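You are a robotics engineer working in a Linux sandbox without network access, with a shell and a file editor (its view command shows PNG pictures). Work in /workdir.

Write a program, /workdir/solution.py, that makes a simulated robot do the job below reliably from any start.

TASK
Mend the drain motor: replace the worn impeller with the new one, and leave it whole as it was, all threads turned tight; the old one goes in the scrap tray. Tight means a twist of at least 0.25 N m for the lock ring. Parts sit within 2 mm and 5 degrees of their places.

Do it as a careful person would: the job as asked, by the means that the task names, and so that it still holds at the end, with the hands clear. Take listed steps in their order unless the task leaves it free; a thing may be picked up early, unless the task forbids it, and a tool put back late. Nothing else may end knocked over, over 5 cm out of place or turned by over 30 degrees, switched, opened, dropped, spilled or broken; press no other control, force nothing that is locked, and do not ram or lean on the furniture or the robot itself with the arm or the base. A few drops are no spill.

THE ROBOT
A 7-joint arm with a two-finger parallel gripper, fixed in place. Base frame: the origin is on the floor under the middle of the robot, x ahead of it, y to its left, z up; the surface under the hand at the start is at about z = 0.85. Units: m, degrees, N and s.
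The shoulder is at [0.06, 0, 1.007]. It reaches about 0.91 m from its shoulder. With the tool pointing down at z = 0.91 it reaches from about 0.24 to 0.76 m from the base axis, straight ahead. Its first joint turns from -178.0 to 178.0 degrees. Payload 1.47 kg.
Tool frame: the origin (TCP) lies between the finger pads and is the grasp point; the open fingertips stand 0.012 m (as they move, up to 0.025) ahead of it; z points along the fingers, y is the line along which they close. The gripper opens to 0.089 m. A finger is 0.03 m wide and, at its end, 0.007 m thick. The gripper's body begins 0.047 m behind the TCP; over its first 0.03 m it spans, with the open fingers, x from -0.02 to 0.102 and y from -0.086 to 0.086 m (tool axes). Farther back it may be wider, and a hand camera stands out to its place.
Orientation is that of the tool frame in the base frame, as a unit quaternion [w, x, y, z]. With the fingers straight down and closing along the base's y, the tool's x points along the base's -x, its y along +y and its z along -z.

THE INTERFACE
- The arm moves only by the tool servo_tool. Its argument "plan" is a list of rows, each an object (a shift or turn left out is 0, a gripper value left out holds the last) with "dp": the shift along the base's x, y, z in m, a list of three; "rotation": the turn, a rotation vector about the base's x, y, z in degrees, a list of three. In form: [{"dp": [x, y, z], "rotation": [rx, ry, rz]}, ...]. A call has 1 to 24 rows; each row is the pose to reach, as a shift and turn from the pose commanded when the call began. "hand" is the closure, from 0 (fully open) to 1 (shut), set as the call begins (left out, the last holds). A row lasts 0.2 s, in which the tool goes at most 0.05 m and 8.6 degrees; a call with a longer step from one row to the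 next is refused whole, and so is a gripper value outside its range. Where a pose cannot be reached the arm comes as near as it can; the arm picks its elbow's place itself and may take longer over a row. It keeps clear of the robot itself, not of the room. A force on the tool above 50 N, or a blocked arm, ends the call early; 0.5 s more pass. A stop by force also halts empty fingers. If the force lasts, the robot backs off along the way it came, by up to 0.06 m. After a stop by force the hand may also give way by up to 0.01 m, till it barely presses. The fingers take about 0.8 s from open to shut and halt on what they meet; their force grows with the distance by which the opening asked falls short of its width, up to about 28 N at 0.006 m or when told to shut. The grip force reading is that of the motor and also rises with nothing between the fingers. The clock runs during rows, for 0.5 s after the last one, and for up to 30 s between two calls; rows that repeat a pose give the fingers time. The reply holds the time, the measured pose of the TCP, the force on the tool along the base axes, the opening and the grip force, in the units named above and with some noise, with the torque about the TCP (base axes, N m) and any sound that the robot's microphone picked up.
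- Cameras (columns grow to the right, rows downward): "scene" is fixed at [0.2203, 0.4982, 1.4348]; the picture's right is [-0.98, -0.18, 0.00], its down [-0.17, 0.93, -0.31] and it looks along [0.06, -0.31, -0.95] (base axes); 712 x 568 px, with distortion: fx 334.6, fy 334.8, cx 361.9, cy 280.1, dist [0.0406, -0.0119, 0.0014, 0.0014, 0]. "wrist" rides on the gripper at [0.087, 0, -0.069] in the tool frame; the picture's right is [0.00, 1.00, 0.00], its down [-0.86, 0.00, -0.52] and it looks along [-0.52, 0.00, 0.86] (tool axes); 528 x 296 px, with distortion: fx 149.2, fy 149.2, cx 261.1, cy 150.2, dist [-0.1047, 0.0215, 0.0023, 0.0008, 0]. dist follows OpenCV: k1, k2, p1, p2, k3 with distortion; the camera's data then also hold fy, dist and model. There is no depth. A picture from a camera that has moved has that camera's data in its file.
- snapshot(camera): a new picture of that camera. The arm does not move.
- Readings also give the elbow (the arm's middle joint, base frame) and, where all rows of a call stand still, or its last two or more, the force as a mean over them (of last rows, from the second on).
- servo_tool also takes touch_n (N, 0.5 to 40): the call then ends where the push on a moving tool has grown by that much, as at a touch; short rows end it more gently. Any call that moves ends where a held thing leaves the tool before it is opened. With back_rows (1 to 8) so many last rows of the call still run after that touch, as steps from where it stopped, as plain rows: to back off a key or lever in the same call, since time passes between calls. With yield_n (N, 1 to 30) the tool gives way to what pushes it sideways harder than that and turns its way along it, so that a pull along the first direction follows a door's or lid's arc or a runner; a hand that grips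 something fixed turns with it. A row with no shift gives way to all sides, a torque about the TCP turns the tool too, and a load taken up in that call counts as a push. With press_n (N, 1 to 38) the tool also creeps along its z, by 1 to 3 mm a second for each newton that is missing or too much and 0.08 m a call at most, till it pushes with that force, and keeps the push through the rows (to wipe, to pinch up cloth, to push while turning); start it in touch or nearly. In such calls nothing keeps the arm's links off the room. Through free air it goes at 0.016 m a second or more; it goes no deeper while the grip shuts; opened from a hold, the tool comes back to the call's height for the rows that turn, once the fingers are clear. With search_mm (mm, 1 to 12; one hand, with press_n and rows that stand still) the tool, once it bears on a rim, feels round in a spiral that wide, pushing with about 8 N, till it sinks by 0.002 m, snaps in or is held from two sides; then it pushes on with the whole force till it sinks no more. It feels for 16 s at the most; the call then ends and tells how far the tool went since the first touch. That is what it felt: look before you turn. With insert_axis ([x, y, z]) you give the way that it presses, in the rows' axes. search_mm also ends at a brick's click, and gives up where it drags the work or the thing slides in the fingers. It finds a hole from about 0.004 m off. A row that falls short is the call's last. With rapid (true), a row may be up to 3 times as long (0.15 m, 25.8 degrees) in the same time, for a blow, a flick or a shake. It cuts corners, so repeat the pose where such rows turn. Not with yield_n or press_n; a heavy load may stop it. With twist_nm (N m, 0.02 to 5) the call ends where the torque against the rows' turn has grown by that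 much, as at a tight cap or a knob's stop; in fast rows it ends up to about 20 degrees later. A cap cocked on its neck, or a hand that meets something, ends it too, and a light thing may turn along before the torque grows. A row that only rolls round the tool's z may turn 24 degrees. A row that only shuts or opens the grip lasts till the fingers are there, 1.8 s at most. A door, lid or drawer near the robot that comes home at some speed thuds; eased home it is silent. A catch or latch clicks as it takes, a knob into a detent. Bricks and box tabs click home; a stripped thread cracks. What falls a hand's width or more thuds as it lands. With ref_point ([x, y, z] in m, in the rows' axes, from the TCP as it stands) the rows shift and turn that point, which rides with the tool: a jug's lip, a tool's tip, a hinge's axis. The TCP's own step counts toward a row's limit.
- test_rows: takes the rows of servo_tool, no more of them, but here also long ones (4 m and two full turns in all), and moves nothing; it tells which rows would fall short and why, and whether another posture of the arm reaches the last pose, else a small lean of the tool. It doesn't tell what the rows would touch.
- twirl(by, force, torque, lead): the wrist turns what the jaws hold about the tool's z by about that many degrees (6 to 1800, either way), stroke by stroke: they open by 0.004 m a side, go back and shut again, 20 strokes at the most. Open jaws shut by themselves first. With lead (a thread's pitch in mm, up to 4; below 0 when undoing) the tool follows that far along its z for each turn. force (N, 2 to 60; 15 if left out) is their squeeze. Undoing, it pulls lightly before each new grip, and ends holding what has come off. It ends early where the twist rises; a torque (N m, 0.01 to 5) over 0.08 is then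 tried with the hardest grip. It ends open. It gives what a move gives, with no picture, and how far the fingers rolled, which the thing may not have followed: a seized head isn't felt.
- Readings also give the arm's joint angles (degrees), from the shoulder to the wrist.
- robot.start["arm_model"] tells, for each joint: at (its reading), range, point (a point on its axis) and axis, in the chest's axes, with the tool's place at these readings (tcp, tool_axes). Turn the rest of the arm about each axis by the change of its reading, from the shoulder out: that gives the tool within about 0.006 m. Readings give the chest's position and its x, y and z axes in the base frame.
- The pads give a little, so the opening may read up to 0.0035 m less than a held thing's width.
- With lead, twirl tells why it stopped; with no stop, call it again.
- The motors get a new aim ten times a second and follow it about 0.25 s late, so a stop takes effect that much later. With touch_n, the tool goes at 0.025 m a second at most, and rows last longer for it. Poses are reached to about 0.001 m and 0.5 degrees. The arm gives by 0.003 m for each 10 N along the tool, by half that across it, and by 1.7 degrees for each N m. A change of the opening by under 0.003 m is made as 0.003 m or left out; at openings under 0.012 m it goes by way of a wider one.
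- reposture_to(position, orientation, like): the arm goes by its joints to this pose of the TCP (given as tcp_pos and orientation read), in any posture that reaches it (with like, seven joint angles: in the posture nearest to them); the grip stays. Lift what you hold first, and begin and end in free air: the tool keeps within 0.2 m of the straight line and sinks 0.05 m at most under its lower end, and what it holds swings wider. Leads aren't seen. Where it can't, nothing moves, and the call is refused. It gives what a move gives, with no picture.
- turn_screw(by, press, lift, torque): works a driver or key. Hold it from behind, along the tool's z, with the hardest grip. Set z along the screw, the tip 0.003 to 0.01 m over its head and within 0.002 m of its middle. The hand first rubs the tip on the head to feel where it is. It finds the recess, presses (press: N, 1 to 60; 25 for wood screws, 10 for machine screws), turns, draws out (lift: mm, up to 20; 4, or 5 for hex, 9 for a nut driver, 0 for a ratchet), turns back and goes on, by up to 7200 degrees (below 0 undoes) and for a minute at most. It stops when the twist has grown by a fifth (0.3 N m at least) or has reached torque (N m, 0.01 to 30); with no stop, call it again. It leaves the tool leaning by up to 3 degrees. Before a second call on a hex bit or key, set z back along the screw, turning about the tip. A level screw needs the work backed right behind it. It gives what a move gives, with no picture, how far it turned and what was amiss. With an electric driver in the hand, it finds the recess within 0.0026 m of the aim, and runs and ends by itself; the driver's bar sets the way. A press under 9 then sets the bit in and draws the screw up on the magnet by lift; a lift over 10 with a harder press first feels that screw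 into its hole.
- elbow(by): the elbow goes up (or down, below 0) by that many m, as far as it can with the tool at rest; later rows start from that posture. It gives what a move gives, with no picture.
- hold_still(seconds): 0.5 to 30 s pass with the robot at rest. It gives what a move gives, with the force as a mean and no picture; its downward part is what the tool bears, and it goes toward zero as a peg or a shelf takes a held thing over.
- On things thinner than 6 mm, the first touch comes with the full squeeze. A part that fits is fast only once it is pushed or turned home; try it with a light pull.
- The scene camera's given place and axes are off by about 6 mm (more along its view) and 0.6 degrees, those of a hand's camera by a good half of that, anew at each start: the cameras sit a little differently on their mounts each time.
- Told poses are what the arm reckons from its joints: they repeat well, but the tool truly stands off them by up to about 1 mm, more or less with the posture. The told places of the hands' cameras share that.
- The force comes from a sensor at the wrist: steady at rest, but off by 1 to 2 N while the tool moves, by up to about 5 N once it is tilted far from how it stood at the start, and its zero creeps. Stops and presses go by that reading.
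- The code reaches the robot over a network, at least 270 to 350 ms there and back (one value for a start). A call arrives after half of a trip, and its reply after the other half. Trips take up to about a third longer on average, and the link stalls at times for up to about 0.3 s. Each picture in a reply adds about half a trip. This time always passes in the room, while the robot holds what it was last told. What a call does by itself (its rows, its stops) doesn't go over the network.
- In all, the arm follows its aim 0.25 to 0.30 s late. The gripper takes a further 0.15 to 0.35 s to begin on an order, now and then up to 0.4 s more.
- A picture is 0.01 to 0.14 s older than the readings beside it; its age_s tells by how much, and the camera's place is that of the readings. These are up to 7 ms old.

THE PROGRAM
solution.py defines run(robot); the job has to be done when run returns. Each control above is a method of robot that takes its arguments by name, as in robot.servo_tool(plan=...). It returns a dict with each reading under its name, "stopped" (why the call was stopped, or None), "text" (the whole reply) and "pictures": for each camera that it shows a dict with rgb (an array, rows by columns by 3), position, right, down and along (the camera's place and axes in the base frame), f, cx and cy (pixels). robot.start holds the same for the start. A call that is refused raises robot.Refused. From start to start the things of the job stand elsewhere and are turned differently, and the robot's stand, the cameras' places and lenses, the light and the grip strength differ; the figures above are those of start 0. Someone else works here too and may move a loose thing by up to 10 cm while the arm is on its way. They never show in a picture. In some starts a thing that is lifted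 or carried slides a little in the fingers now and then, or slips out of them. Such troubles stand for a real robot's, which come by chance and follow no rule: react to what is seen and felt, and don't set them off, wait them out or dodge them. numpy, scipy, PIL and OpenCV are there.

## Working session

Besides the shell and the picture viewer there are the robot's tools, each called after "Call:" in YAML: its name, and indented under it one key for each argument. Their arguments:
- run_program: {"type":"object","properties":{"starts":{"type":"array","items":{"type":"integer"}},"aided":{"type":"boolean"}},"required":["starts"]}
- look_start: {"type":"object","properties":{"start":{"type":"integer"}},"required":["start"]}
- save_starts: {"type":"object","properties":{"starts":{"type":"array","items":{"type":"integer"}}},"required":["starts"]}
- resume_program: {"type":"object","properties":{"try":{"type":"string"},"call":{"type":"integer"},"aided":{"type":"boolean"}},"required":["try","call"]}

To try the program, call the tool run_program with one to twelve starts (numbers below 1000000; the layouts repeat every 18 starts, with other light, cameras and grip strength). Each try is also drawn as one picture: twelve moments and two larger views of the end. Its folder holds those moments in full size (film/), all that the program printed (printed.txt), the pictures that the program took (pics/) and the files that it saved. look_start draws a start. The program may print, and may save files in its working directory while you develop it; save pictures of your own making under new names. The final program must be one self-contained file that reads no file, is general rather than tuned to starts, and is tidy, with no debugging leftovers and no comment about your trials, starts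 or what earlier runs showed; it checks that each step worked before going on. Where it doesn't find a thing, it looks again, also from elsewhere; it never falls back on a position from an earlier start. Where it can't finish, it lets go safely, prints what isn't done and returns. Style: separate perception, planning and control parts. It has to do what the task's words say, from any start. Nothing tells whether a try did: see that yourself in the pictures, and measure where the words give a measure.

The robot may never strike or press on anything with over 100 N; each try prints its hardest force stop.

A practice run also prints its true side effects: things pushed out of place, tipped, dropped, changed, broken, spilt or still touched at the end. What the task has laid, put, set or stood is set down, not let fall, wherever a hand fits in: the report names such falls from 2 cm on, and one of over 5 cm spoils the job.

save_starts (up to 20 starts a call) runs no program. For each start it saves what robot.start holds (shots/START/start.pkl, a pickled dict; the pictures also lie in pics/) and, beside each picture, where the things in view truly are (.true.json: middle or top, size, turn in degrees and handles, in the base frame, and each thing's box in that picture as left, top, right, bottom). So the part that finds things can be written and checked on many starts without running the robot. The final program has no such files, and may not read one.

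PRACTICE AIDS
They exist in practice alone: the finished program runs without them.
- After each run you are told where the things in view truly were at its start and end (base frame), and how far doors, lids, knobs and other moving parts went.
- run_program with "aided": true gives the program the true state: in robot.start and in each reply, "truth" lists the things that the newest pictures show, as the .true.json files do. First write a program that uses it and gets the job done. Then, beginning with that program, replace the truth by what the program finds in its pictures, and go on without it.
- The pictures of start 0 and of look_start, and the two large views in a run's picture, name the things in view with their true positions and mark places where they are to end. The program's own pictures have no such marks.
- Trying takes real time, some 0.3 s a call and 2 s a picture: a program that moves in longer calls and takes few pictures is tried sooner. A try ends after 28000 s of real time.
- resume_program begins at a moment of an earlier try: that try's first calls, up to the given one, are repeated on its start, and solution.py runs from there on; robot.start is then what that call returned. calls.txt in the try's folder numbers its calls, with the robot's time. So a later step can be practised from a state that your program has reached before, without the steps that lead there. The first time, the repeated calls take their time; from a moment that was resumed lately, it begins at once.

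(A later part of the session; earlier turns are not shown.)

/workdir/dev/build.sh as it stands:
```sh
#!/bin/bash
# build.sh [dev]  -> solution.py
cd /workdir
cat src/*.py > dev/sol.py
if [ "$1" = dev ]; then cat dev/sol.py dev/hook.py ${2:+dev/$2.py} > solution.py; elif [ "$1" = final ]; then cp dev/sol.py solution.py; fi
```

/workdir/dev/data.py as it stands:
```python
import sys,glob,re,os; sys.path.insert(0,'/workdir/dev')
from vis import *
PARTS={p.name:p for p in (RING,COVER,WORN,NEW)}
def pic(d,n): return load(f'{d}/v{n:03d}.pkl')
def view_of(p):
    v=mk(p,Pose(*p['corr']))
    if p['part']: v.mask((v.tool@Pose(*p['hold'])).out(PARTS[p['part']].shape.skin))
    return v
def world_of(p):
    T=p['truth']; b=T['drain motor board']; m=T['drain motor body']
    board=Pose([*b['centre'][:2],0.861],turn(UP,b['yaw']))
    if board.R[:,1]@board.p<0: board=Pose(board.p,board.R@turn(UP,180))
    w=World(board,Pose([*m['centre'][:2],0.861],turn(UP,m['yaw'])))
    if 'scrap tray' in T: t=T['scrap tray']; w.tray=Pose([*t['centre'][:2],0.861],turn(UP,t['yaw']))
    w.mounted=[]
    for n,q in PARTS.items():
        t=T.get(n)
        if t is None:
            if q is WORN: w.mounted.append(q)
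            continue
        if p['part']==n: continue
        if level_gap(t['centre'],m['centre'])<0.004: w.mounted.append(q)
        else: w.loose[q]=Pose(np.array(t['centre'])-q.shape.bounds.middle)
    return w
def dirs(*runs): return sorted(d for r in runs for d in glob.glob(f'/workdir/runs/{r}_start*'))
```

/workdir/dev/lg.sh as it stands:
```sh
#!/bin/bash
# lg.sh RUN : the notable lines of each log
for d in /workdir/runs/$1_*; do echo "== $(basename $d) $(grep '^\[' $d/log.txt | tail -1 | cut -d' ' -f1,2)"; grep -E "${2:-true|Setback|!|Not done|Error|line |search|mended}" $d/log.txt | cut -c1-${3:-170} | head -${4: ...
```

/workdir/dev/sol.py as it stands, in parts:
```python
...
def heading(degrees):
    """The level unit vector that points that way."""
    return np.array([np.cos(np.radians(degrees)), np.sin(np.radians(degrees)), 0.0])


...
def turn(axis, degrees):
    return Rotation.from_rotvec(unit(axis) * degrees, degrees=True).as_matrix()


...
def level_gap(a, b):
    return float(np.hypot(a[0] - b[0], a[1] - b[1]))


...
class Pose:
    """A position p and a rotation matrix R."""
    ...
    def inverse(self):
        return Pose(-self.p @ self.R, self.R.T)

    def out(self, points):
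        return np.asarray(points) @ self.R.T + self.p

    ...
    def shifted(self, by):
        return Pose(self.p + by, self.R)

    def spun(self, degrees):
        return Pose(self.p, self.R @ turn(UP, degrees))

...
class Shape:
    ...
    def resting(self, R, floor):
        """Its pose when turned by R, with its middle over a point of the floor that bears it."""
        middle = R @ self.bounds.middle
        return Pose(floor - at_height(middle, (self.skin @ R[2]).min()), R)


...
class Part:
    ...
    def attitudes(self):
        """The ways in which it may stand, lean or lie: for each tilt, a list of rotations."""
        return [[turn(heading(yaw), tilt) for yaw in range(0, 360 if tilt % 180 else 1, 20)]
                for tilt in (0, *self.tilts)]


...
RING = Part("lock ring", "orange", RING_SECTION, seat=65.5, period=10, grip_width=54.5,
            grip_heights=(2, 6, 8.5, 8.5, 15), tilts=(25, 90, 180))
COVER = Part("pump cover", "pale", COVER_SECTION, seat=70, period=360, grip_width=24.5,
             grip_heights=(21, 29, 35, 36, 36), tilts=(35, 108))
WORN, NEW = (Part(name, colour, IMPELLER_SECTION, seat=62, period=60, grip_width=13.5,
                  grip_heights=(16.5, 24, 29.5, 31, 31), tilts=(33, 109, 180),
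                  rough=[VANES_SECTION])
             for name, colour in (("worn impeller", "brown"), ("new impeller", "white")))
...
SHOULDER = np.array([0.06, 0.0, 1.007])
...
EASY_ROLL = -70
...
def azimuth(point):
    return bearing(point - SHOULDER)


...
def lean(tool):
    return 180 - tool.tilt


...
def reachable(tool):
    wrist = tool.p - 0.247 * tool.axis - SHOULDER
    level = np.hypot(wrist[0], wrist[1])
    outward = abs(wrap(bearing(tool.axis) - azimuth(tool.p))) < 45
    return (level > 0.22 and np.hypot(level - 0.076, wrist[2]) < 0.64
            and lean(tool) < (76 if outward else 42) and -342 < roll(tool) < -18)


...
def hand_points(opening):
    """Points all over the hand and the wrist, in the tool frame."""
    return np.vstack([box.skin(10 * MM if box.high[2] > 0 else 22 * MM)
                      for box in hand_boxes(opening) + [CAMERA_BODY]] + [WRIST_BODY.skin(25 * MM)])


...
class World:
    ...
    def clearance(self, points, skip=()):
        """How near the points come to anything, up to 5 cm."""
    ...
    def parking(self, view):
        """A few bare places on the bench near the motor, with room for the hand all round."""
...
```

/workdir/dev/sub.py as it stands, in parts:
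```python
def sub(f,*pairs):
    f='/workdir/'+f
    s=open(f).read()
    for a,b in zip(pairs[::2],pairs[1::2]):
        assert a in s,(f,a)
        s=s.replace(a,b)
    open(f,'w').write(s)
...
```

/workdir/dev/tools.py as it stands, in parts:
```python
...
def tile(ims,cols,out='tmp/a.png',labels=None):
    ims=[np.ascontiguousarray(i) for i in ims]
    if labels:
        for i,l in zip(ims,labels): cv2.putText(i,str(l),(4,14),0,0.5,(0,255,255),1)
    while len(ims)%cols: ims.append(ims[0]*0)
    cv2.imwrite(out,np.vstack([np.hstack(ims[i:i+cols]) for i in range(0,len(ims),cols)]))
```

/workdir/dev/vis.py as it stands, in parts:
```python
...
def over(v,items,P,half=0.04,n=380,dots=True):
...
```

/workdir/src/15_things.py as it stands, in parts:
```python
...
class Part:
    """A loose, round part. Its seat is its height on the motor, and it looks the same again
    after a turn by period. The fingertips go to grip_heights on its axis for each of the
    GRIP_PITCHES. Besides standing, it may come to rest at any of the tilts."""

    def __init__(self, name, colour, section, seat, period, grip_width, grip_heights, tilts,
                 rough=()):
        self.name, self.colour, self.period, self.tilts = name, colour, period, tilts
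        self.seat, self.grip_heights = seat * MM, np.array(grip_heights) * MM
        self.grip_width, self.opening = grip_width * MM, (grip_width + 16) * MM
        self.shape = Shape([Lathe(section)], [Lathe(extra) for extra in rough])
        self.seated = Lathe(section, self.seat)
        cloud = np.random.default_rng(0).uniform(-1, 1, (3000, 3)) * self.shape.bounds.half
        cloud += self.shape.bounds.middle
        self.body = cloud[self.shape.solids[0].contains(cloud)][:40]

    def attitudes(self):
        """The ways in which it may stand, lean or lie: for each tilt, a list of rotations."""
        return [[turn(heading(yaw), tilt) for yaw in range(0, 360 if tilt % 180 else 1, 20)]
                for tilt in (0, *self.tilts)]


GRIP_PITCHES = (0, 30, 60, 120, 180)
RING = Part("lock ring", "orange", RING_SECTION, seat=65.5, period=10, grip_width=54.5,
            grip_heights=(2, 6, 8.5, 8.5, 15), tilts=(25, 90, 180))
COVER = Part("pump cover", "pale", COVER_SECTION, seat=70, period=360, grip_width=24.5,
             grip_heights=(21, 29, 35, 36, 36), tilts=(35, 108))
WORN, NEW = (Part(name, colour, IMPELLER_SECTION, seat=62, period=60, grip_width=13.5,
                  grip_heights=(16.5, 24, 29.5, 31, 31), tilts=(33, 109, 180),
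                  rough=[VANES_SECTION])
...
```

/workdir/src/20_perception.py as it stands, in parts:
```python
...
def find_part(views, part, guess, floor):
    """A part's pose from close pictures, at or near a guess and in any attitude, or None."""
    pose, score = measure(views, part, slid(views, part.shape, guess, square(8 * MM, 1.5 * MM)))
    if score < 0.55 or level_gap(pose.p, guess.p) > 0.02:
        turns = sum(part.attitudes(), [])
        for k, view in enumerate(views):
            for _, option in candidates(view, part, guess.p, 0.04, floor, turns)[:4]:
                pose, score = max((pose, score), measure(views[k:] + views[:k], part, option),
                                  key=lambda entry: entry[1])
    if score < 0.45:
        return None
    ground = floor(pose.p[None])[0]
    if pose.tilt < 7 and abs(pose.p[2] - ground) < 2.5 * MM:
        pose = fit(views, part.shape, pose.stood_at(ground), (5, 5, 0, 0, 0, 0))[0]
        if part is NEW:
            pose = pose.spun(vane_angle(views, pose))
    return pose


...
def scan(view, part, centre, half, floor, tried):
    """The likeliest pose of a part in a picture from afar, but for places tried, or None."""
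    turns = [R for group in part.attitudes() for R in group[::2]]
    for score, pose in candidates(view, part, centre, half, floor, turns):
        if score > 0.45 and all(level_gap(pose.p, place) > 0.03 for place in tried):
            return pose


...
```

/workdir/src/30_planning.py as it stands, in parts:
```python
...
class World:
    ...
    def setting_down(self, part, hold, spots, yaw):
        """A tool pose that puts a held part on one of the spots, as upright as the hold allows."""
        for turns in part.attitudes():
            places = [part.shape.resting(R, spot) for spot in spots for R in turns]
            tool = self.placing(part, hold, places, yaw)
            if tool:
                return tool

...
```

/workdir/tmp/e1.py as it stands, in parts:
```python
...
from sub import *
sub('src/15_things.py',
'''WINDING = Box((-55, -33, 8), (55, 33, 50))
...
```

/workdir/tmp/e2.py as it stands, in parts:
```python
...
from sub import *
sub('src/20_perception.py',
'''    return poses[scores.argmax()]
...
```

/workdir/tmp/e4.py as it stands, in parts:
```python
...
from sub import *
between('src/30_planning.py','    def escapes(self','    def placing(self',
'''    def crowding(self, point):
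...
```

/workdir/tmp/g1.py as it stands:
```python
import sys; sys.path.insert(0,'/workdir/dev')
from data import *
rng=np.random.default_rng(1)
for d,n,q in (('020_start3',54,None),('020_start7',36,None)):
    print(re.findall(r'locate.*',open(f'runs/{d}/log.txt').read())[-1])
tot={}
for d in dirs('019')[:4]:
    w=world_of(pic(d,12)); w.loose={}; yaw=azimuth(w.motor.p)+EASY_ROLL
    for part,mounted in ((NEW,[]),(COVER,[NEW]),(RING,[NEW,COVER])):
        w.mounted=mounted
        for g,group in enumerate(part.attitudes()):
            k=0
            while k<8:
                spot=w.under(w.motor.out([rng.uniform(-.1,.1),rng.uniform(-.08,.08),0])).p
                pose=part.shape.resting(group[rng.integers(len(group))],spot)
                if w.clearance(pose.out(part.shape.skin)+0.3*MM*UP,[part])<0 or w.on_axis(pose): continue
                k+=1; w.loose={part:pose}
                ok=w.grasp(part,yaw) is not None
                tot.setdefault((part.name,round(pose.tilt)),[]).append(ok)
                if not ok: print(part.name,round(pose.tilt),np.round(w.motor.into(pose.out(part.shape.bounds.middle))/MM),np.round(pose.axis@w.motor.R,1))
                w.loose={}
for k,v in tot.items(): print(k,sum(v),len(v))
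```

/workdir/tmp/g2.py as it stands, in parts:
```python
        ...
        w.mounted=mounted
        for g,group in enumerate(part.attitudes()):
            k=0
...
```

Call:
run_program:
  starts: [1,3,7,2,5,9]
  aided: true

```text
start 1: the program ran to its end; ended at 892 s after 348 calls; force stops 0; side effects: none; picture: runs/022_start1/film.png
truly, at the start (base frame, m): drain motor body middle [0.423, 0.233, 0.901], turned -44.0 degrees; new impeller middle [0.357, 0.333, 0.876], turned 161.0 degrees; pump cover middle [0.423, 0.233, 0.952], turned -44.0 degrees; lock ring middle [0.423, 0.233, 0.935], turned -44.0 degrees; scrap top [0.573, 0.124, 0.865], turned -45.0 degrees; scrap tray middle [0.573, 0.124, 0.872], turned -45.0 degrees; button blank middle [0.735, -0.085, 0.859], turned -45.0 degrees
truly, at the end (base frame, m): drain motor body middle [0.423, 0.234, 0.901], turned -43.0 degrees; new impeller middle [0.424, 0.234, 0.938], turned 140.0 degrees; pump cover middle [0.185, -0.112, 0.067], turned -131.0 degrees; lock ring middle [0.424, 0.054, 0.858], turned 152.0 degrees; worn impeller middle [0.588, 0.137, 0.88], turned -55.0 degrees; scrap top [0.573, 0.124, 0.865], turned -45.0 degrees; laundry brush middle [0.127, 0.523, 0.871], turned -35.0 degrees; drain motor board middle [0.408, 0.287, 0.855], turned -45.0 degrees
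truly, parts that move: button press lever turns from 0 (shut) to 45 (open) degrees: -0 at the start, -0 to -0 on the way, -0 at the end; press ram slides from 0 (shut) to 52 (open) mm: -0 at the start, -0 to -0 on the way, -0 at the end; ultrasonic timer turns from 0 (shut) to 270 (open) degrees: 0 at the start, 0 to 0 on the way, 0 at the end; print key slides from 0 (shut) to 3 (open) mm: -0 at the start, -0 to -0 on the way, -0 at the end; printer switch turns from 0 (shut) to 50 (open) degrees: -0 at the start, -0 to -0 on the way, -0 at the end; till key 1 slides from 0 (shut) to 3 (open) mm: -0 at the start, -0 to -0 on the way, -0 at the end
Not done: fit the pump cover; fit and tighten the lock ring; check that the worn impeller is still in the tray; move the hand clear.

start 3: the program ran to its end; ended at 768 s after 310 calls; force stops 0; side effects: none; picture: runs/022_start3/film.png
truly, at the start (base frame, m): drain motor body middle [0.347, 0.47, 0.901], turned -48.0 degrees; new impeller middle [0.266, 0.388, 0.876], turned 3.0 degrees; pump cover middle [0.347, 0.47, 0.952], turned -48.0 degrees; lock ring middle [0.347, 0.47, 0.935], turned -48.0 degrees; worn impeller middle [0.347, 0.47, 0.938], turned -48.0 degrees; scrap top [0.514, 0.271, 0.865], turned -45.0 degrees; laundry brush middle [0.056, 0.665, 0.871], turned -35.0 degrees; drain motor board middle [0.35, 0.435, 0.855], turned -45.0 degrees; leaflet middle [0.365, 0.648, 0.997], turned -45.0 degrees
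truly, at the end (base frame, m): drain motor body middle [0.347, 0.47, 0.901], turned -48.0 degrees; new impeller middle [0.347, 0.47, 0.938], turned 28.0 degrees; pump cover middle [0.347, 0.47, 0.952], turned -83.0 degrees; lock ring middle [0.347, 0.47, 0.935], turned 16.0 degrees; worn impeller middle [0.517, 0.271, 0.88], turned -49.0 degrees; scrap top [0.514, 0.271, 0.865], turned -45.0 degrees; drain motor board middle [0.35, 0.435, 0.855], turned -45.0 degrees; scrap tray middle [0.514, 0.271, 0.872], turned -45.0 degrees; leaflet middle [0.365, 0.648, 0.997], turned -45.0 degrees; button press lever middle [0.632, 0.489, 1.142], turned to -0.0 degrees (shut 0.0, open 45.0)
truly, parts that move: button press lever turns from 0 (shut) to 45 (open) degrees: -0 at the start, -0 to -0 on the way, -0 at the end; press ram slides from 0 (shut) to 52 (open) mm: -0 at the start, -0 to -0 on the way, -0 at the end; ultrasonic timer turns from 0 (shut) to 270 (open) degrees: 0 at the start, 0 to 0 on the way, 0 at the end
The drain motor is mended.

start 7: the program ran to its end; ended at 615 s after 256 calls; force stops 0; side effects: dp ring on the floor; picture: runs/022_start7/film.png
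truly, at the start (base frame, m): drain motor body middle [0.319, 0.45, 0.901], turned -35.0 degrees; new impeller middle [0.367, 0.27, 0.876], turned -3.0 degrees; pump cover middle [0.319, 0.45, 0.952], turned -35.0 degrees; lock ring middle [0.319, 0.45, 0.935], turned -35.0 degrees; worn impeller middle [0.319, 0.45, 0.938], turned -35.0 degrees; scrap top [0.48, 0.217, 0.865], turned 144.0 degrees; drain motor board middle [0.358, 0.386, 0.855], turned -46.0 degrees; leaflet middle [0.4, 0.613, 0.997], turned -45.0 degrees; laundry brush middle [0.092, 0.629, 0.871], turned -35.0 degrees
truly, at the end (base frame, m): drain motor body middle [0.319, 0.45, 0.901], turned -35.0 degrees; new impeller middle [0.367, 0.27, 0.876], turned -3.0 degrees; pump cover middle [0.319, 0.45, 0.952], turned -34.0 degrees; worn impeller middle [0.319, 0.45, 0.938], turned -35.0 degrees; scrap top [0.48, 0.217, 0.865], turned 144.0 degrees; drain motor board middle [0.358, 0.386, 0.855], turned -46.0 degrees; leaflet middle [0.4, 0.613, 0.997], turned -45.0 degrees; scrap tray middle [0.48, 0.217, 0.872], turned 144.0 degrees; laundry brush middle [0.092, 0.629, 0.871], turned -35.0 degrees; sealer arm middle [0.445, 0.692, 1.021], turned to -28.0 degrees (shut -28.0, open 0.0); button press lever middle [0.668, 0.454, 1.142], turned to -0.0 degrees (shut 0.0, open 45.0); press ram middle [0.65, 0.481, 0.998], slid to -0.0 (shut 0.0, open 0.052)
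truly, parts that move: sealer arm turns from -28 (shut) to 0 (open) degrees: -28 at the start, -28 to -28 on the way, -28 at the end; button press lever turns from 0 (shut) to 45 (open) degrees: -0 at the start, -0 to -0 on the way, -0 at the end; press ram slides from 0 (shut) to 52 (open) mm: -0 at the start, -0 to -0 on the way, -0 at the end; ultrasonic timer turns from 0 (shut) to 270 (open) degrees: 0 at the start, 0 to 0 on the way, 0 at the end; printer switch turns from 0 (shut) to 50 (open) degrees: -0 at the start, -0 to -0 on the way, -0 at the end; print key slides from 0 (shut) to 3 (open) mm: -0 at the start, -0 to -0 on the way, -0 at the end
Not done: take the lock ring off; take the pump cover off; put the worn impeller in the tray; fit the new impeller; fit the pump cover; fit and tighten the lock ring; check that the worn impeller is s

start 2: the program ran to its end; ended at 908 s after 385 calls; force stops 0; side effects: none; picture: runs/022_start2/film.png
truly, at the start (base frame, m): drain motor body middle [0.28, 0.425, 0.901], turned -31.0 degrees; new impeller middle [0.303, 0.26, 0.872], turned -83.0 degrees; pump cover middle [0.28, 0.425, 0.952], turned -31.0 degrees; lock ring middle [0.28, 0.425, 0.935], turned -31.0 degrees; worn impeller middle [0.28, 0.425, 0.938], turned -31.0 degrees; scrap top [0.523, 0.284, 0.865], turned 174.0 degrees
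truly, at the end (base frame, m): drain motor body middle [0.28, 0.426, 0.901], turned -31.0 degrees; new impeller middle [0.28, 0.426, 0.938], turned -90.0 degrees; pump cover middle [0.28, 0.426, 0.952], turned -58.0 degrees; lock ring middle [0.28, 0.426, 0.935], turned 16.0 degrees; worn impeller middle [0.522, 0.262, 0.88], turned -30.0 degrees; scrap top [0.523, 0.285, 0.865], turned 174.0 degrees; drain motor board middle [0.35, 0.364, 0.855], turned -45.0 degrees; leaflet middle [0.365, 0.578, 0.997], turned -45.0 degrees; sealer arm middle [0.41, 0.657, 1.021], turned to -28.0 degrees (shut -28.0, open 0.0); scrap tray middle [0.523, 0.285, 0.872], turned 174.0 degrees; laundry brush middle [0.056, 0.594, 0.871], turned -35.0 degrees; button press lever middle [0.632, 0.419, 1.142], turned to -0.0 degrees (shut 0.0, open 45.0); press ram middle [0.615, 0.446, 0.998], slid to -0.0 (shut 0.0, open 0.052)
truly, parts that move: sealer arm turns from -28 (shut) to 0 (open) degrees: -28 at the start, -28 to -28 on the way, -28 at the end; button press lever turns from 0 (shut) to 45 (open) degrees: -0 at the start, -0 to -0 on the way, -0 at the end; press ram slides from 0 (shut) to 52 (open) mm: -0 at the start, -0 to -0 on the way, -0 at the end; ultrasonic timer turns from 0 (shut) to 270 (open) degrees: 0 at the start, 0 to 0 on the way, 0 at the end
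The drain motor is mended.

start 5: the program ran to its end; ended at 1142 s after 392 calls; force stops 0; side effects: dp worn was dropped, not set down; picture: runs/022_start5/film.png
truly, at the start (base frame, m): drain motor body middle [0.381, 0.421, 0.901], turned -35.0 degrees; new impeller middle [0.433, 0.296, 0.876], turned -89.0 degrees; pump cover middle [0.381, 0.421, 0.952], turned -35.0 degrees; lock ring middle [0.381, 0.421, 0.935], turned -35.0 degrees; scrap top [0.505, 0.193, 0.865], turned -100.0 degrees; scrap tray middle [0.505, 0.193, 0.872], turned -100.0 degrees; button blank middle [0.7, 0.021, 0.859], turned -45.0 degrees
truly, at the end (base frame, m): drain motor body middle [0.381, 0.421, 0.901], turned -35.0 degrees; new impeller middle [0.433, 0.296, 0.876], turned -89.0 degrees; pump cover middle [0.218, 0.328, 0.868], turned 116.0 degrees; lock ring middle [0.302, 0.49, 0.869], turned 175.0 degrees; worn impeller middle [0.432, 0.368, 0.879], turned 98.0 degrees; scrap top [0.505, 0.193, 0.865], turned -100.0 degrees; drain motor board middle [0.385, 0.4, 0.855], turned -45.0 degrees; scrap tray middle [0.505, 0.193, 0.872], turned -100.0 degrees; leaflet middle [0.4, 0.613, 0.997], turned -45.0 degrees; button press lever middle [0.668, 0.454, 1.142], turned to -0.0 degrees (shut 0.0, open 45.0); press ram middle [0.65, 0.481, 0.998], slid to -0.0 (shut 0.0, open 0.052); sealer arm middle [0.445, 0.692, 1.021], turned to -28.0 degrees (shut -28.0, open 0.0)
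truly, parts that move: button press lever turns from 0 (shut) to 45 (open) degrees: -0 at the start, -0 to -0 on the way, -0 at the end; press ram slides from 0 (shut) to 52 (open) mm: -0 at the start, -0 to -0 on the way, -0 at the end; sealer arm turns from -28 (shut) to 0 (open) degrees: -28 at the start, -28 to -28 on the way, -28 at the end; ultrasonic timer turns from 0 (shut) to 270 (open) degrees: 0 at the start, 0 to 0 on the way, 0 at the end; print key slides from 0 (shut) to 3 (open) mm: -0 at the start, -0 to -0 on the way, -0 at the end; printer switch turns from 0 (shut) to 50 (open) degrees: -0 at the start, -0 to -0 on the way, -0 at the end; till key 1 slides from 0 (shut) to 3 (open) mm: -0 at the start, -0 to -0 on the way, -0 at the end; laundry scale tare button slides from 0 (shut) to 2 (open) mm: -0 at the start, -0 to -0 on the way, -0 at the end
Not done: put the worn impeller in the tray; fit the new impeller; fit the pump cover; fit and tighten the lock ring; check that the worn impeller is still in the tray; move the hand clear.

start 9: the program ran to its end; ended at 1021 s after 463 calls; force stops 0; side effects: none; picture: runs/022_start9/film.png
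truly, at the start (base frame, m): drain motor body middle [0.324, 0.372, 0.901], turned -59.0 degrees; new impeller middle [0.289, 0.496, 0.876], turned -131.0 degrees; pump cover middle [0.324, 0.372, 0.952], turned -59.0 degrees; lock ring middle [0.324, 0.372, 0.935], turned -59.0 degrees; scrap top [0.479, 0.236, 0.865], turned -45.0 degrees; scrap tray middle [0.479, 0.236, 0.872], turned -45.0 degrees; button press lever middle [0.597, 0.454, 1.142], turned to -0.0 degrees (shut 0.0, open 45.0); button blank middle [0.629, 0.021, 0.859], turned -45.0 degrees; belt buckle middle [0.668, 0.046, 0.857], turned -45.0 degrees; button blank middle [0.658, -0.007, 0.859], turned -45.0 degrees
truly, at the end (base frame, m): drain motor body middle [0.324, 0.372, 0.901], turned -59.0 degrees; pump cover middle [0.325, 0.372, 0.952], turned -59.0 degrees; lock ring middle [0.214, 0.448, 0.869], turned -94.0 degrees; worn impeller middle [0.482, 0.236, 0.88], turned -60.0 degrees; scrap top [0.479, 0.236, 0.865], turned -45.0 degrees; drain motor board middle [0.314, 0.4, 0.855], turned -45.0 degrees; scrap tray middle [0.479, 0.236, 0.872], turned -45.0 degrees; leaflet middle [0.33, 0.613, 0.997], turned -45.0 degrees; button press lever middle [0.597, 0.454, 1.142], turned to -0.0 degrees (shut 0.0, open 45.0); press ram middle [0.58, 0.481, 0.998], slid to -0.0 (shut 0.0, open 0.052); sealer arm middle [0.374, 0.692, 1.021], turned to -28.0 degrees (shut -28.0, open 0.0)
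truly, parts that move: button press lever turns from 0 (shut) to 45 (open) degrees: -0 at the start, -0 to -0 on the way, -0 at the end; press ram slides from 0 (shut) to 52 (open) mm: -0 at the start, -0 to -0 on the way, -0 at the end; sealer arm turns from -28 (shut) to 0 (open) degrees: -28 at the start, -28 to -28 on the way, -28 at the end; ultrasonic timer turns from 0 (shut) to 270 (open) degrees: 0 at the start, 0 to 0 on the way, 0 at the end; till key 1 slides from 0 (shut) to 3 (open) mm: -0 at the start, -0 to -0 on the way, -0 at the end; laundry scale tare button slides from 0 (shut) to 2 (open) mm: -0 at the start, -0 to -0 on the way, -0 at the end
Not done: fit and tighten the lock ring; check that the worn impeller is still in the tray; move the hand clear.
```

```bash
cd /workdir && dev/lg.sh 022 'true moved|Setback|!|Not done|Error|line |search|mended|push_out' 150 24
```

```text
== 022_start1 [887s v89]
   ! heard: thud
   ! heard: thud
   ! drop pump cover [-0.06 -0.08  0.07]
Setback: the pump cover slipped out of the fingers.
Setback: the pump cover is not to be seen.
Setback: the pump cover is not to be seen.
   ! short ["out of reach, approached as far as the arm can: row 9 (row 9: the arm would meet the robot's body; short by 0.004 m and 7.0 degrees)"]
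Setback: the arm did not get where it was sent.
   ! drop worn impeller [ 0.11 -0.08  0.07]
Setback: the worn impeller slipped out of the fingers.
   true moved worn impeller [ 72. -44. -55.] tilt 35 v 59
   ! drop new impeller [-0.05  0.07  0.08]
Setback: the new impeller slipped out of the fingers.
   true moved new impeller [  7. -15.   0.] tilt 0 v 76
   ! short ["out of reach, approached as far as the arm can: row 6 (row 6: the arm would meet the robot's body; short by 0.004 m and 7.0 degrees)"]
Setback: the arm did not get where it was sent.
   ! short ["out of reach, approached as far as the arm can: row 6 (row 6: the arm would meet the robot's body; short by 0.003 m and 5.0 degrees)"]
Setback: the arm did not get where it was sent.
   ! short ["out of reach, approached as far as the arm can: row 6 (row 6: the arm would meet the robot's body; short by 0.003 m and 5.0 degrees)"]
Setback: the arm did not get where it was sent.
   ! short ["out of reach, approached as far as the arm can: row 1 (row 1: the arm would meet the robot's body; short by 0.015 m and 0.0 degrees)"]
Setback: the arm did not get where it was sent.
   ! short ["out of reach, approached as far as the arm can: row 2 (row 2: the arm would meet the robot's body; short by 0.02 m and 0.0 degrees)"]
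Setback: the arm did not get where it was sent.
== 022_start2 [891s v81]
   ! drop worn impeller [ 0.21 -0.14  0.07]
Setback: the worn impeller slipped out of the fingers.
   true moved worn impeller [ 185. -118.  -62.] tilt 0 v 24
   ! drop worn impeller [ 0.2  -0.13  0.07]
Setback: the worn impeller slipped out of the fingers.
   ! drop pump cover [ 0.   -0.    0.11]
Setback: the pump cover slipped out of the fingers.
The drain motor is mended.
== 022_start3 [755s v61]
   ! drop pump cover [-0.04 -0.14  0.06]
Setback: the pump cover slipped out of the fingers.
   true moved lock ring [64.  3.  0.] tilt 0 v 31
   ! drop new impeller [-0.06 -0.07  0.06]
Setback: the new impeller slipped out of the fingers.
   ! stop servo_tool stopped in row 4: it sank and bears again, or is held from two sides; the commanded pose is now the measured one
   search [ 0.5 -3.  -6.1] stopped in row 4: it sank and bears again, or is held from two sides; the commanded pose is now the measured one
The drain motor is mended.
== 022_start5 [1129s v126]
   ! heard: thud
   ! drop lock ring [-0.1   0.09  0.06]
Setback: the lock ring slipped out of the fingers.
   ! drop pump cover [-0.06 -0.05  0.09]
Setback: the pump cover slipped out of the fingers.
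   ! drop worn impeller [ 0.07 -0.15  0.08]
Setback: the worn impeller slipped out of the fingers.
   true moved worn impeller [ 51. -53. -59.] tilt 80 v 33
Setback: the worn impeller is not to be seen.
[660s v72] push_out ['worn impeller']  j[74, 48, 2, 54, -2, 78, -139]
Setback: there was no room to grip the worn impeller.
[721s v78] push_out ['worn impeller']  j[90, 38, -24, 73, 15, 72, -29]
Setback: there was no room to grip the worn impeller.
[836s v93] push_out ['worn impeller']  j[71, 13, -28, 108, 7, 60, 50]
Setback: there was no room to grip the worn impeller.
[899s v99] push_out ['worn impeller']  j[68, 13, -25, 108, 6, 60, 51]
Setback: there was no room to grip the worn impeller.
[963s v105] push_out ['worn impeller']  j[68, 13, -25, 108, 6, 61, 51]
Setback: there was no room to grip the worn impeller.
Setback: the worn impeller is not to be seen.
Not done: put the worn impeller in the tray; fit the new impeller; fit the pump cover; fit and tighten the lock ring; check that the worn impeller is 
== 022_start7 [605s v80]
   ! heard: thud
   ! drop lock ring [-0.03  0.03  0.14]
Setback: the lock ring slipped out of the fingers.
Setback: the lock ring is not to be seen.
Setback: the lock ring is not to be seen.
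Setback: the lock ring is not to be seen.
Setback: the lock ring is not to be seen.
Setback: the lock ring is not to be seen.
Setback: the lock ring is not to be seen.
Setback: the lock ring is not to be seen.
Not done: take the lock ring off; take the pump cover off; put the worn impeller in the tray; fit the new impeller; fit the pump cover; fit and tighte
== 022_start9 [1004s v101]
   ! drop lock ring [-0.07  0.06  0.11]
Setback: the lock ring slipped out of the fingers.
Setback: the lock ring does not stand yet.
Setback: the lock ring does not stand yet.
Setback: the lock ring does not stand yet.
Setback: the lock ring does not stand yet.
Setback: the lock ring does not stand yet.
   ! drop lock ring [-0.12 -0.1   0.03]
Setback: the lock ring slipped out of the fingers.
Setback: the lock ring does not stand yet.
   ! drop lock ring [-0.13  0.04  0.04]
Setback: the lock ring slipped out of the fingers.
Not done: fit and tighten the lock ring; check that the worn impeller is still in the tray; move the hand clear.
```

```bash
cd /workdir && grep -n -A200 'drop lock ring' runs/022_start9/log.txt | cut -c1-170 | head -60; echo; grep -A60 'drop worn' runs/022_start5/log.txt | cut -c1-150 | head -40
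```

```text
7:   ! drop lock ring [-0.07  0.06  0.11]
8-Setback: the lock ring slipped out of the fingers.
9-   find_part lock ring score 0.90
10-[230s v18] locate ['lock ring'] lock ring [ 0.2 -0.   0.2] tilt 179/180 j[56, 3, 10, 121, 0, 56, 70]
11-[230s v18] recover ['']  j[56, 3, 10, 121, 0, 56, 70]
12-[243s v20] measure_motor [] drain mot [ 0.2 -0.4  0.3] tilt 0/0 yaw -59.6 p [324.17 371.56 861.3 ] j[52, -4, 2, 114, 0, 70, -155]
13-[260s v21] take ['pump cover']  j[49, -4, 5, 115, 1, 69, -106]
14-[272s v22] let_go []  j[57, -26, 9, 148, 4, 57, -98]
15-[291s v25] measure_motor [] drain mot [ 0.2 -0.3  0.3] tilt 0/0 yaw -59.5 p [324.22 371.68 861.3 ] j[50, -3, 4, 116, 0, 67, -65]
16-[307s v26] take ['worn impeller']  j[50, -4, 4, 117, 1, 66, -107]
17-[327s v28] let_go []  j[36, 4, -7, 117, 1, 59, -132]
18-   find_part worn impeller score 0.66
19-[338s v30] locate ['worn impeller'] worn impe [ 0.1 -0.9  0.8] tilt 0/0 j[36, 4, -6, 117, 0, 59, -65]
20-   find_part new impeller score 0.66
21-[349s v32] locate ['new impeller'] new impel [ 0.5 -0.4  0.8] tilt 0/0 j[50, 17, 17, 102, -6, 62, -106]
22-[363s v33] take ['new impeller']  j[50, 18, 17, 104, -6, 59, -99]
23-[388s v36] measure_motor [] drain mot [ 0.3 -0.4  0.3] tilt 0/0 yaw -59.6 p [324.3  371.56 861.3 ] j[37, -4, 17, 116, 1, 67, -66]
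24-   sits new impeller True [-0.08  0.1  -0.72] 2.6 0.67
25-   find_part pump cover score 0.81
26-[397s v38] locate ['pump cover'] pump cove [ 0.3 -0.4  0.6] tilt 0/0 j[62, -25, 4, 148, 2, 57, -157]
27-[412s v39] take ['pump cover']  j[51, -24, 15, 150, 8, 53, -100]
28-[438s v42] measure_motor [] drain mot [ 1.3 -0.2  0.3] tilt 0/0 yaw -58.6 p [325.29 371.76 861.3 ] j[45, -4, 10, 114, 1, 70, -156]
29-   sits pump cover True [ 0.09 -0.04 -0.26] 0.1 0.82
30-   find_part lock ring score 0.92
31-[448s v44] locate ['lock ring'] lock ring [ 0.2 -0.1  0.3] tilt 179/180 j[56, 8, 15, 115, -2, 57, -63]
32-[462s v45] take ['lock ring']  j[63, 10, 13, 117, -17, 54, -74]
33-   true hold lock ring [-0.12  0.18  0.69] 180 v 46
34-[474s v46] let_go []  j[66, 19, 16, 102, -17, 63, -70]
35-   find_part lock ring score 0.90
36-[484s v48] locate ['lock ring'] lock ring [ 1.1 -0.1 -0. ] tilt 179/180 j[50, 18, 29, 103, -10, 61, -148]
37-[501s v49] take ['lock ring']  j[63, 18, 18, 108, -21, 54, -87]
38-Setback: the lock ring does not stand yet.
39-   true hold lock ring [-0.02  0.11 -0.86] 180 v 50
40-[517s v50] let_go []  j[37, -30, -8, 157, -16, 47, -120]
41-[525s v51] recover ['']  j[54, -5, 1, 105, 0, 79, -140]
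42-   find_part lock ring score 0.80
43-[539s v53] locate ['lock ring'] lock ring [-0.2  0.2 -0.9] tilt 178/180 j[26, -24, -2, 149, -1, 55, -64]
44-[555s v54] take ['lock ring']  j[34, -25, -5, 158, -19, 43, -107]
45-   true hold lock ring [-0.3   0.77  0.11] 180 v 55
46-[567s v55] let_go []  j[41, -43, -5, 165, -14, 54, -115]
47-   find_part lock ring score 0.79
48-[578s v57] locate ['lock ring'] lock ring [-0.6  0.1  0.2] tilt 178/180 j[28, -37, 0, 158, 0, 59, -65]
49-[594s v58] take ['lock ring']  j[41, -40, -6, 168, -19, 48, -112]
50-Setback: the lock ring does not stand yet.
51-   true hold lock ring [ 0.62  0.27 -0.48] 180 v 59
52-[605s v59] let_go []  j[49, -28, 2, 155, -11, 50, -102]
53-[613s v60] recover ['']  j[55, -4, 0, 104, 0, 80, -140]
54-   find_part lock ring score 0.80
55-[627s v62] locate ['lock ring'] lock ring [ 0.5 -0.1  0.7] tilt 179/180 j[35, -26, 9, 150, 5, 55, -69]
56-[642s v63] take ['lock ring']  j[43, -25, 8, 158, -10, 44, -103]
57-   true hold lock ring [ 0.31 -0.02  0.45] 180 v 64
58-[653s v64] let_go []  j[50, -37, 12, 160, -4, 54, -98]
59-   find_part lock ring score 0.80
60-[664s v66] locate ['lock ring'] lock ring [ 0.2  0.3 -1. ] tilt 179/180 j[61, -35, -7, 157, -5, 58, -151]
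61-[680s v67] take ['lock ring']  j[49, -34, 13, 163, -5, 49, -96]
62-Setback: the lock ring does not stand yet.
63-   true hold lock ring [-0.45  0.08 -0.72] 180 v 68
64-[692s v68] let_go []  j[52, -27, 20, 153, -1, 53, -89]
65-[699s v69] recover ['']  j[54, -4, 1, 104, 0, 80, -140]
66-   find_part lock ring score 0.80

   ! drop worn impeller [ 0.07 -0.15  0.08]
Setback: the worn impeller slipped out of the fingers.
   true moved worn impeller [ 51. -53. -59.] tilt 80 v 33
   find_part None
   find_part None
   find_part None
   find_part None
   find_part None
   find_part None
   find_part None
[511s v53] locate ['worn impeller'] worn impe None j[23, 24, 25, 93, -11, 65, -146]
[511s v53] recover ['']  j[23, 24, 25, 93, -11, 65, -146]
Setback: the worn impeller is not to be seen.
[526s v54] recover ['']  j[52, 10, 1, 87, 0, 83, -140]
   find_part worn impeller score 0.61
[544s v57] locate ['worn impeller'] worn impe [-218.   273.3  -27.3] tilt 109/80 j[80, 37, -9, 73, 6, 71, -24]
   find_part None
   find_part None
   find_part None
   find_part None
   find_part worn impeller score 0.45
[660s v72] locate ['worn impeller'] worn impe [-209.1  280.5  -36.5] tilt 102/80 j[74, 48, 2, 54, -2, 78, -139]
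[660s v72] push_out ['worn impeller']  j[74, 48, 2, 54, -2, 78, -139]
[660s v72] take ['worn impeller']  j[74, 48, 2, 54, -2, 78, -139]
Setback: there was no room to grip the worn impeller.
[679s v73] recover ['']  j[53, 10, -1, 87, 0, 82, -140]
   find_part worn impeller score 0.51
[691s v75] locate ['worn impeller'] worn impe [-203.6  287.4  -28.6] tilt 113/80 j[81, 36, -8, 79, 5, 66, -24]
   find_part worn impeller score 0.52
[721s v78] locate ['worn impeller'] worn impe [-219.   272.9  -28.9] tilt 102/80 j[90, 38, -24, 73, 15, 72, -29]
[721s v78] push_out ['worn impeller']  j[90, 38, -24, 73, 15, 72, -29]
[721s v78] take ['worn impeller']  j[90, 38, -24, 73, 15, 72, -29]
Setback: there was no room to grip the worn impeller.
[738s v79] recover ['']  j[52, 11, 1, 87, 0, 83, -140]
   find_part None
   find_part None
   find_part None
   find_part worn impeller score 0.46
[810s v90] locate ['worn impeller'] worn impe [-2.3  0.3 -0.3] tilt 94/80 j[66, 12, -22, 108, 6, 62, 51]
   find_part worn impeller score 0.45
```

```bash
cd /workdir && cat > tmp/r1.py <<'E'
import sys; sys.path.insert(0,'/workdir/dev')
from data import *
d='/workdir/runs/022_start9'
for n in (46,50,55,59):
    p=pic(d,n); v=view_of(p); w=world_of(p); hold=Pose(*p['hold']); w.mounted=[NEW,COVER]
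    yaw=azimuth(w.motor.p)+EASY_ROLL
    spots=w.parking(v)
    print(n,'ring axis in tool',hold.axis,'lean',lean(v.tool),[round(level_gap(s,SHOULDER),2) for s in spots])
    for turns in RING.attitudes():
        places=[RING.shape.resting(R,s) for s in spots for R in turns]
        tools=[pl.spun(sp)@hold.inverse() for pl in places for sp in range(0,360,10)]
        tools=[t for t in tools if lean(t)<76]
        r=[t for t in tools if reachable(t) and reachable(t.shifted(-0.03*t.axis))]
        body=hand_points(RING.opening)
        print('  ',round(places[0].tilt),len(tools),len(r),max([w.clearance(t.out(body),[RING]) for t in r[:200]]+[-1]))
d='/workdir/runs/022_start5'
ims=[]
for n in (33,34,35,36,37,38,56,57):
    p=pic(d,n); v=view_of(p); t=p['truth']['worn impeller']
    c=np.array(t['centre']) if n<50 else np.array(t['centre'])+[-.218,.273,-.027]
    ims.append(over(v,[],c,0.06,360))
print(t)
tile(ims,4)
E
python tmp/r1.py
```

```text
46 ring axis in tool [ 0.17 -0.    0.98] lean 11.240682558489482 [0.54, 0.36, 0.33, 0.32, 0.31, 0.31, 0.31, 0.27, 0.26, 0.25]
   0 0 0 -1
   25 0 0 -1
   90 0 0 -1
   180 360 318 0.003644038071901279
50 ring axis in tool [ 0.17 -0.    0.98] lean 11.235456113094955 [0.33]
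   0 0 0 -1
   25 0 0 -1
   90 0 0 -1
   180 36 32 0.0037320337060484654
55 ring axis in tool [ 0.17 -0.    0.98] lean 11.804560140779074 [0.27]
   0 0 0 -1
   25 0 0 -1
   90 0 0 -1
   180 36 33 0.00416441819902813
59 ring axis in tool [ 0.17 -0.    0.98] lean 11.482563007242959 [0.32, 0.22]
   0 0 0 -1
   25 0 0 -1
   90 0 0 -1
   180 72 52 0.003755791523488705
{'name': 'worn impeller', 'centre': [0.432, 0.368, 0.879], 'size': [0.034, 0.034, 0.031], 'yaw': 98.0, 'tilt': 80, 'foot_top_z': [0.855, 0.904]}
```

View /workdir/tmp/a.png

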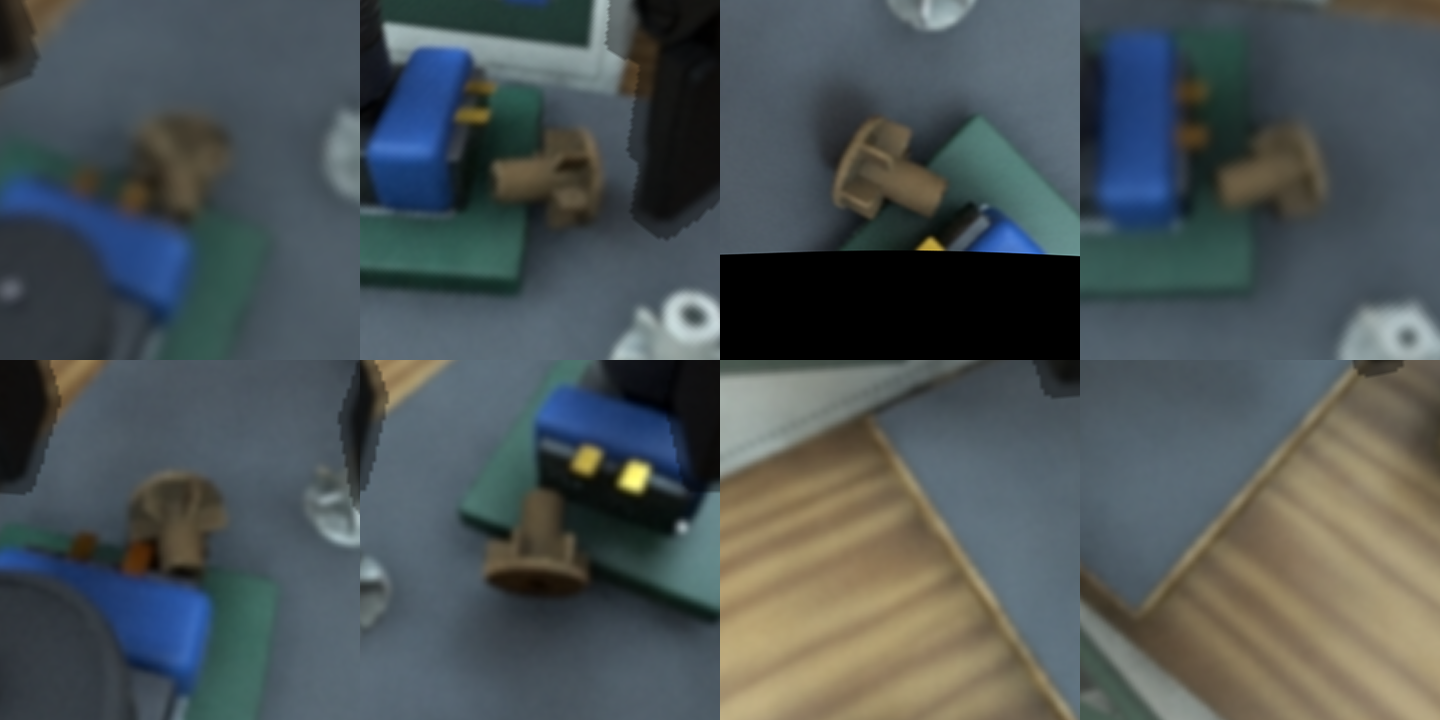

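```bash
cd /workdir && cat > tmp/e5.py <<'E'
import sys; sys.path.insert(0,'/workdir/dev')
from sub import *
sub('src/15_things.py',
'GRIP_PITCHES = (0, 30, 60, 120, 180)','GRIP_PITCHES = (0, 30, 60, 120, 150, 180)',
'grip_heights=(2, 6, 8.5, 8.5, 15)','grip_heights=(2, 13, 18, 0, 4, 15)',
'grip_heights=(21, 29, 35, 36, 36)','grip_heights=(21, 29, 35, 36, 36, 36)',
'grip_heights=(16.5, 24, 29.5, 31, 31)','grip_heights=(16.5, 24, 29.5, 31, 31, 31)',
'''    def attitudes(self):
        """The ways in which it may stand, lean or lie: for each tilt, a list of rotations."""
        return [[turn(heading(yaw), tilt) for yaw in range(0, 360 if tilt % 180 else 1, 20)]
                for tilt in (0, *self.tilts)]
''','''
def attitudes(tilts, step=20):
    """Rotations that tip an upright part by each of the tilts, toward all sides."""
    return [turn(heading(yaw), tilt) for tilt in tilts
            for yaw in range(0, 360 if tilt % 180 else 1, step)]
''',
'Besides standing, it may come to rest at any of the tilts.','It can be set down at any of the tilts.',
'tilts=(25, 90, 180)','tilts=(0, 25, 90, 180)','tilts=(35, 108)','tilts=(0, 35, 108)','tilts=(33, 109, 180)','tilts=(0, 33, 109, 180)')
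sub('src/20_perception.py',
'''    turns = [R for group in part.attitudes() for R in group[::2]]
''','''    turns = attitudes((*part.tilts, 70), step=40)
''',
'''        turns = sum(part.attitudes(), [])
''','''        turns = attitudes((*part.tilts, 55, 80, 140), step=24)
''')
sub('src/30_planning.py',
'''        for turns in part.attitudes():
            places = [part.shape.resting(R, spot) for spot in spots for R in turns]
''','''        for tilt in part.tilts:
            places = [part.shape.resting(R, spot) for spot in spots for R in attitudes([tilt])]
''')
E
python tmp/e5.py && dev/build.sh && sed -i 's/enumerate(part.attitudes())/enumerate([attitudes([t]) for t in part.tilts])/' tmp/g1.py tmp/g2.py && cat > tmp/f1.py <<'E'
import sys; sys.path.insert(0,'/workdir/dev')
from data import *
import pickle
# cases: (dir, n of the second view, part, true?)
C=[]
for d in dirs('020','022','019'):
    L=open(d+'/log.txt').read()
    for m in re.finditer(r"v(\d+)\] locate \['([a-z ]+)'\] [a-z ]+ \[([^\]]*)\] tilt (\d+)/(\d+)",L):
        e=np.array(m.group(3).split(),float)
        if np.abs(e).max()<6: C.append((d,int(m.group(1)),m.group(2),True))
C+=[('/workdir/runs/022_start5',n,'worn impeller',True) for n in (35,38)]
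print(len(C))
def pair(d,n):
    a,b=pic(d,n-1),pic(d,n)
    return level_gap(a['tcp'],b['tcp'])<0.06 and max(a['tcp'][2],b['tcp'][2])<1.02 and not a['part'] and not b['part']
N=[]
for d,name in (('022_start5','worn impeller'),('022_start1','pump cover'),('022_start7','lock ring')):
    d='/workdir/runs/'+d
    for n in range(20,len(glob.glob(d+'/v*.pkl'))+1):
        p=pic(d,n); t=p['truth'].get(name)
        if pair(d,n) and (name!='worn impeller' or level_gap(t['centre'],p['tcp'])>0.09) and (name=='worn impeller' or n>22): N.append((d,n,name,False))
print(len(N),[(x[0][-6:],x[1]) for x in N])
pickle.dump(C+N,open('tmp/cases.pkl','wb'))
E
python tmp/f1.py
```

```text
184
50 [('start5', 28), ('start5', 35), ('start5', 41), ('start5', 44), ('start5', 47), ('start5', 50), ('start5', 57), ('start5', 60), ('start5', 63), ('start5', 66), ('start5', 72), ('start5', 75), ('start5', 78), ('start5', 81), ('start5', 84), ('start5', 87), ('start5', 114), ('start5', 117), ('start5', 120), ('start5', 123), ('start5', 126), ('start1', 24), ('start1', 29), ('start1', 34), ('start1', 40), ('start1', 45), ('start1', 49), ('start1', 57), ('start1', 58), ('start1', 61), ('start1', 62), ('start1', 63), ('start1', 64), ('start1', 65), ('start1', 66), ('start1', 69), ('start1', 74), ('start1', 75), ('start1', 78), ('start1', 79), ('start1', 80), ('start1', 81), ('start1', 84), ('start7', 24), ('start7', 33), ('start7', 42), ('start7', 51), ('start7', 60), ('start7', 69), ('start7', 78)]
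```

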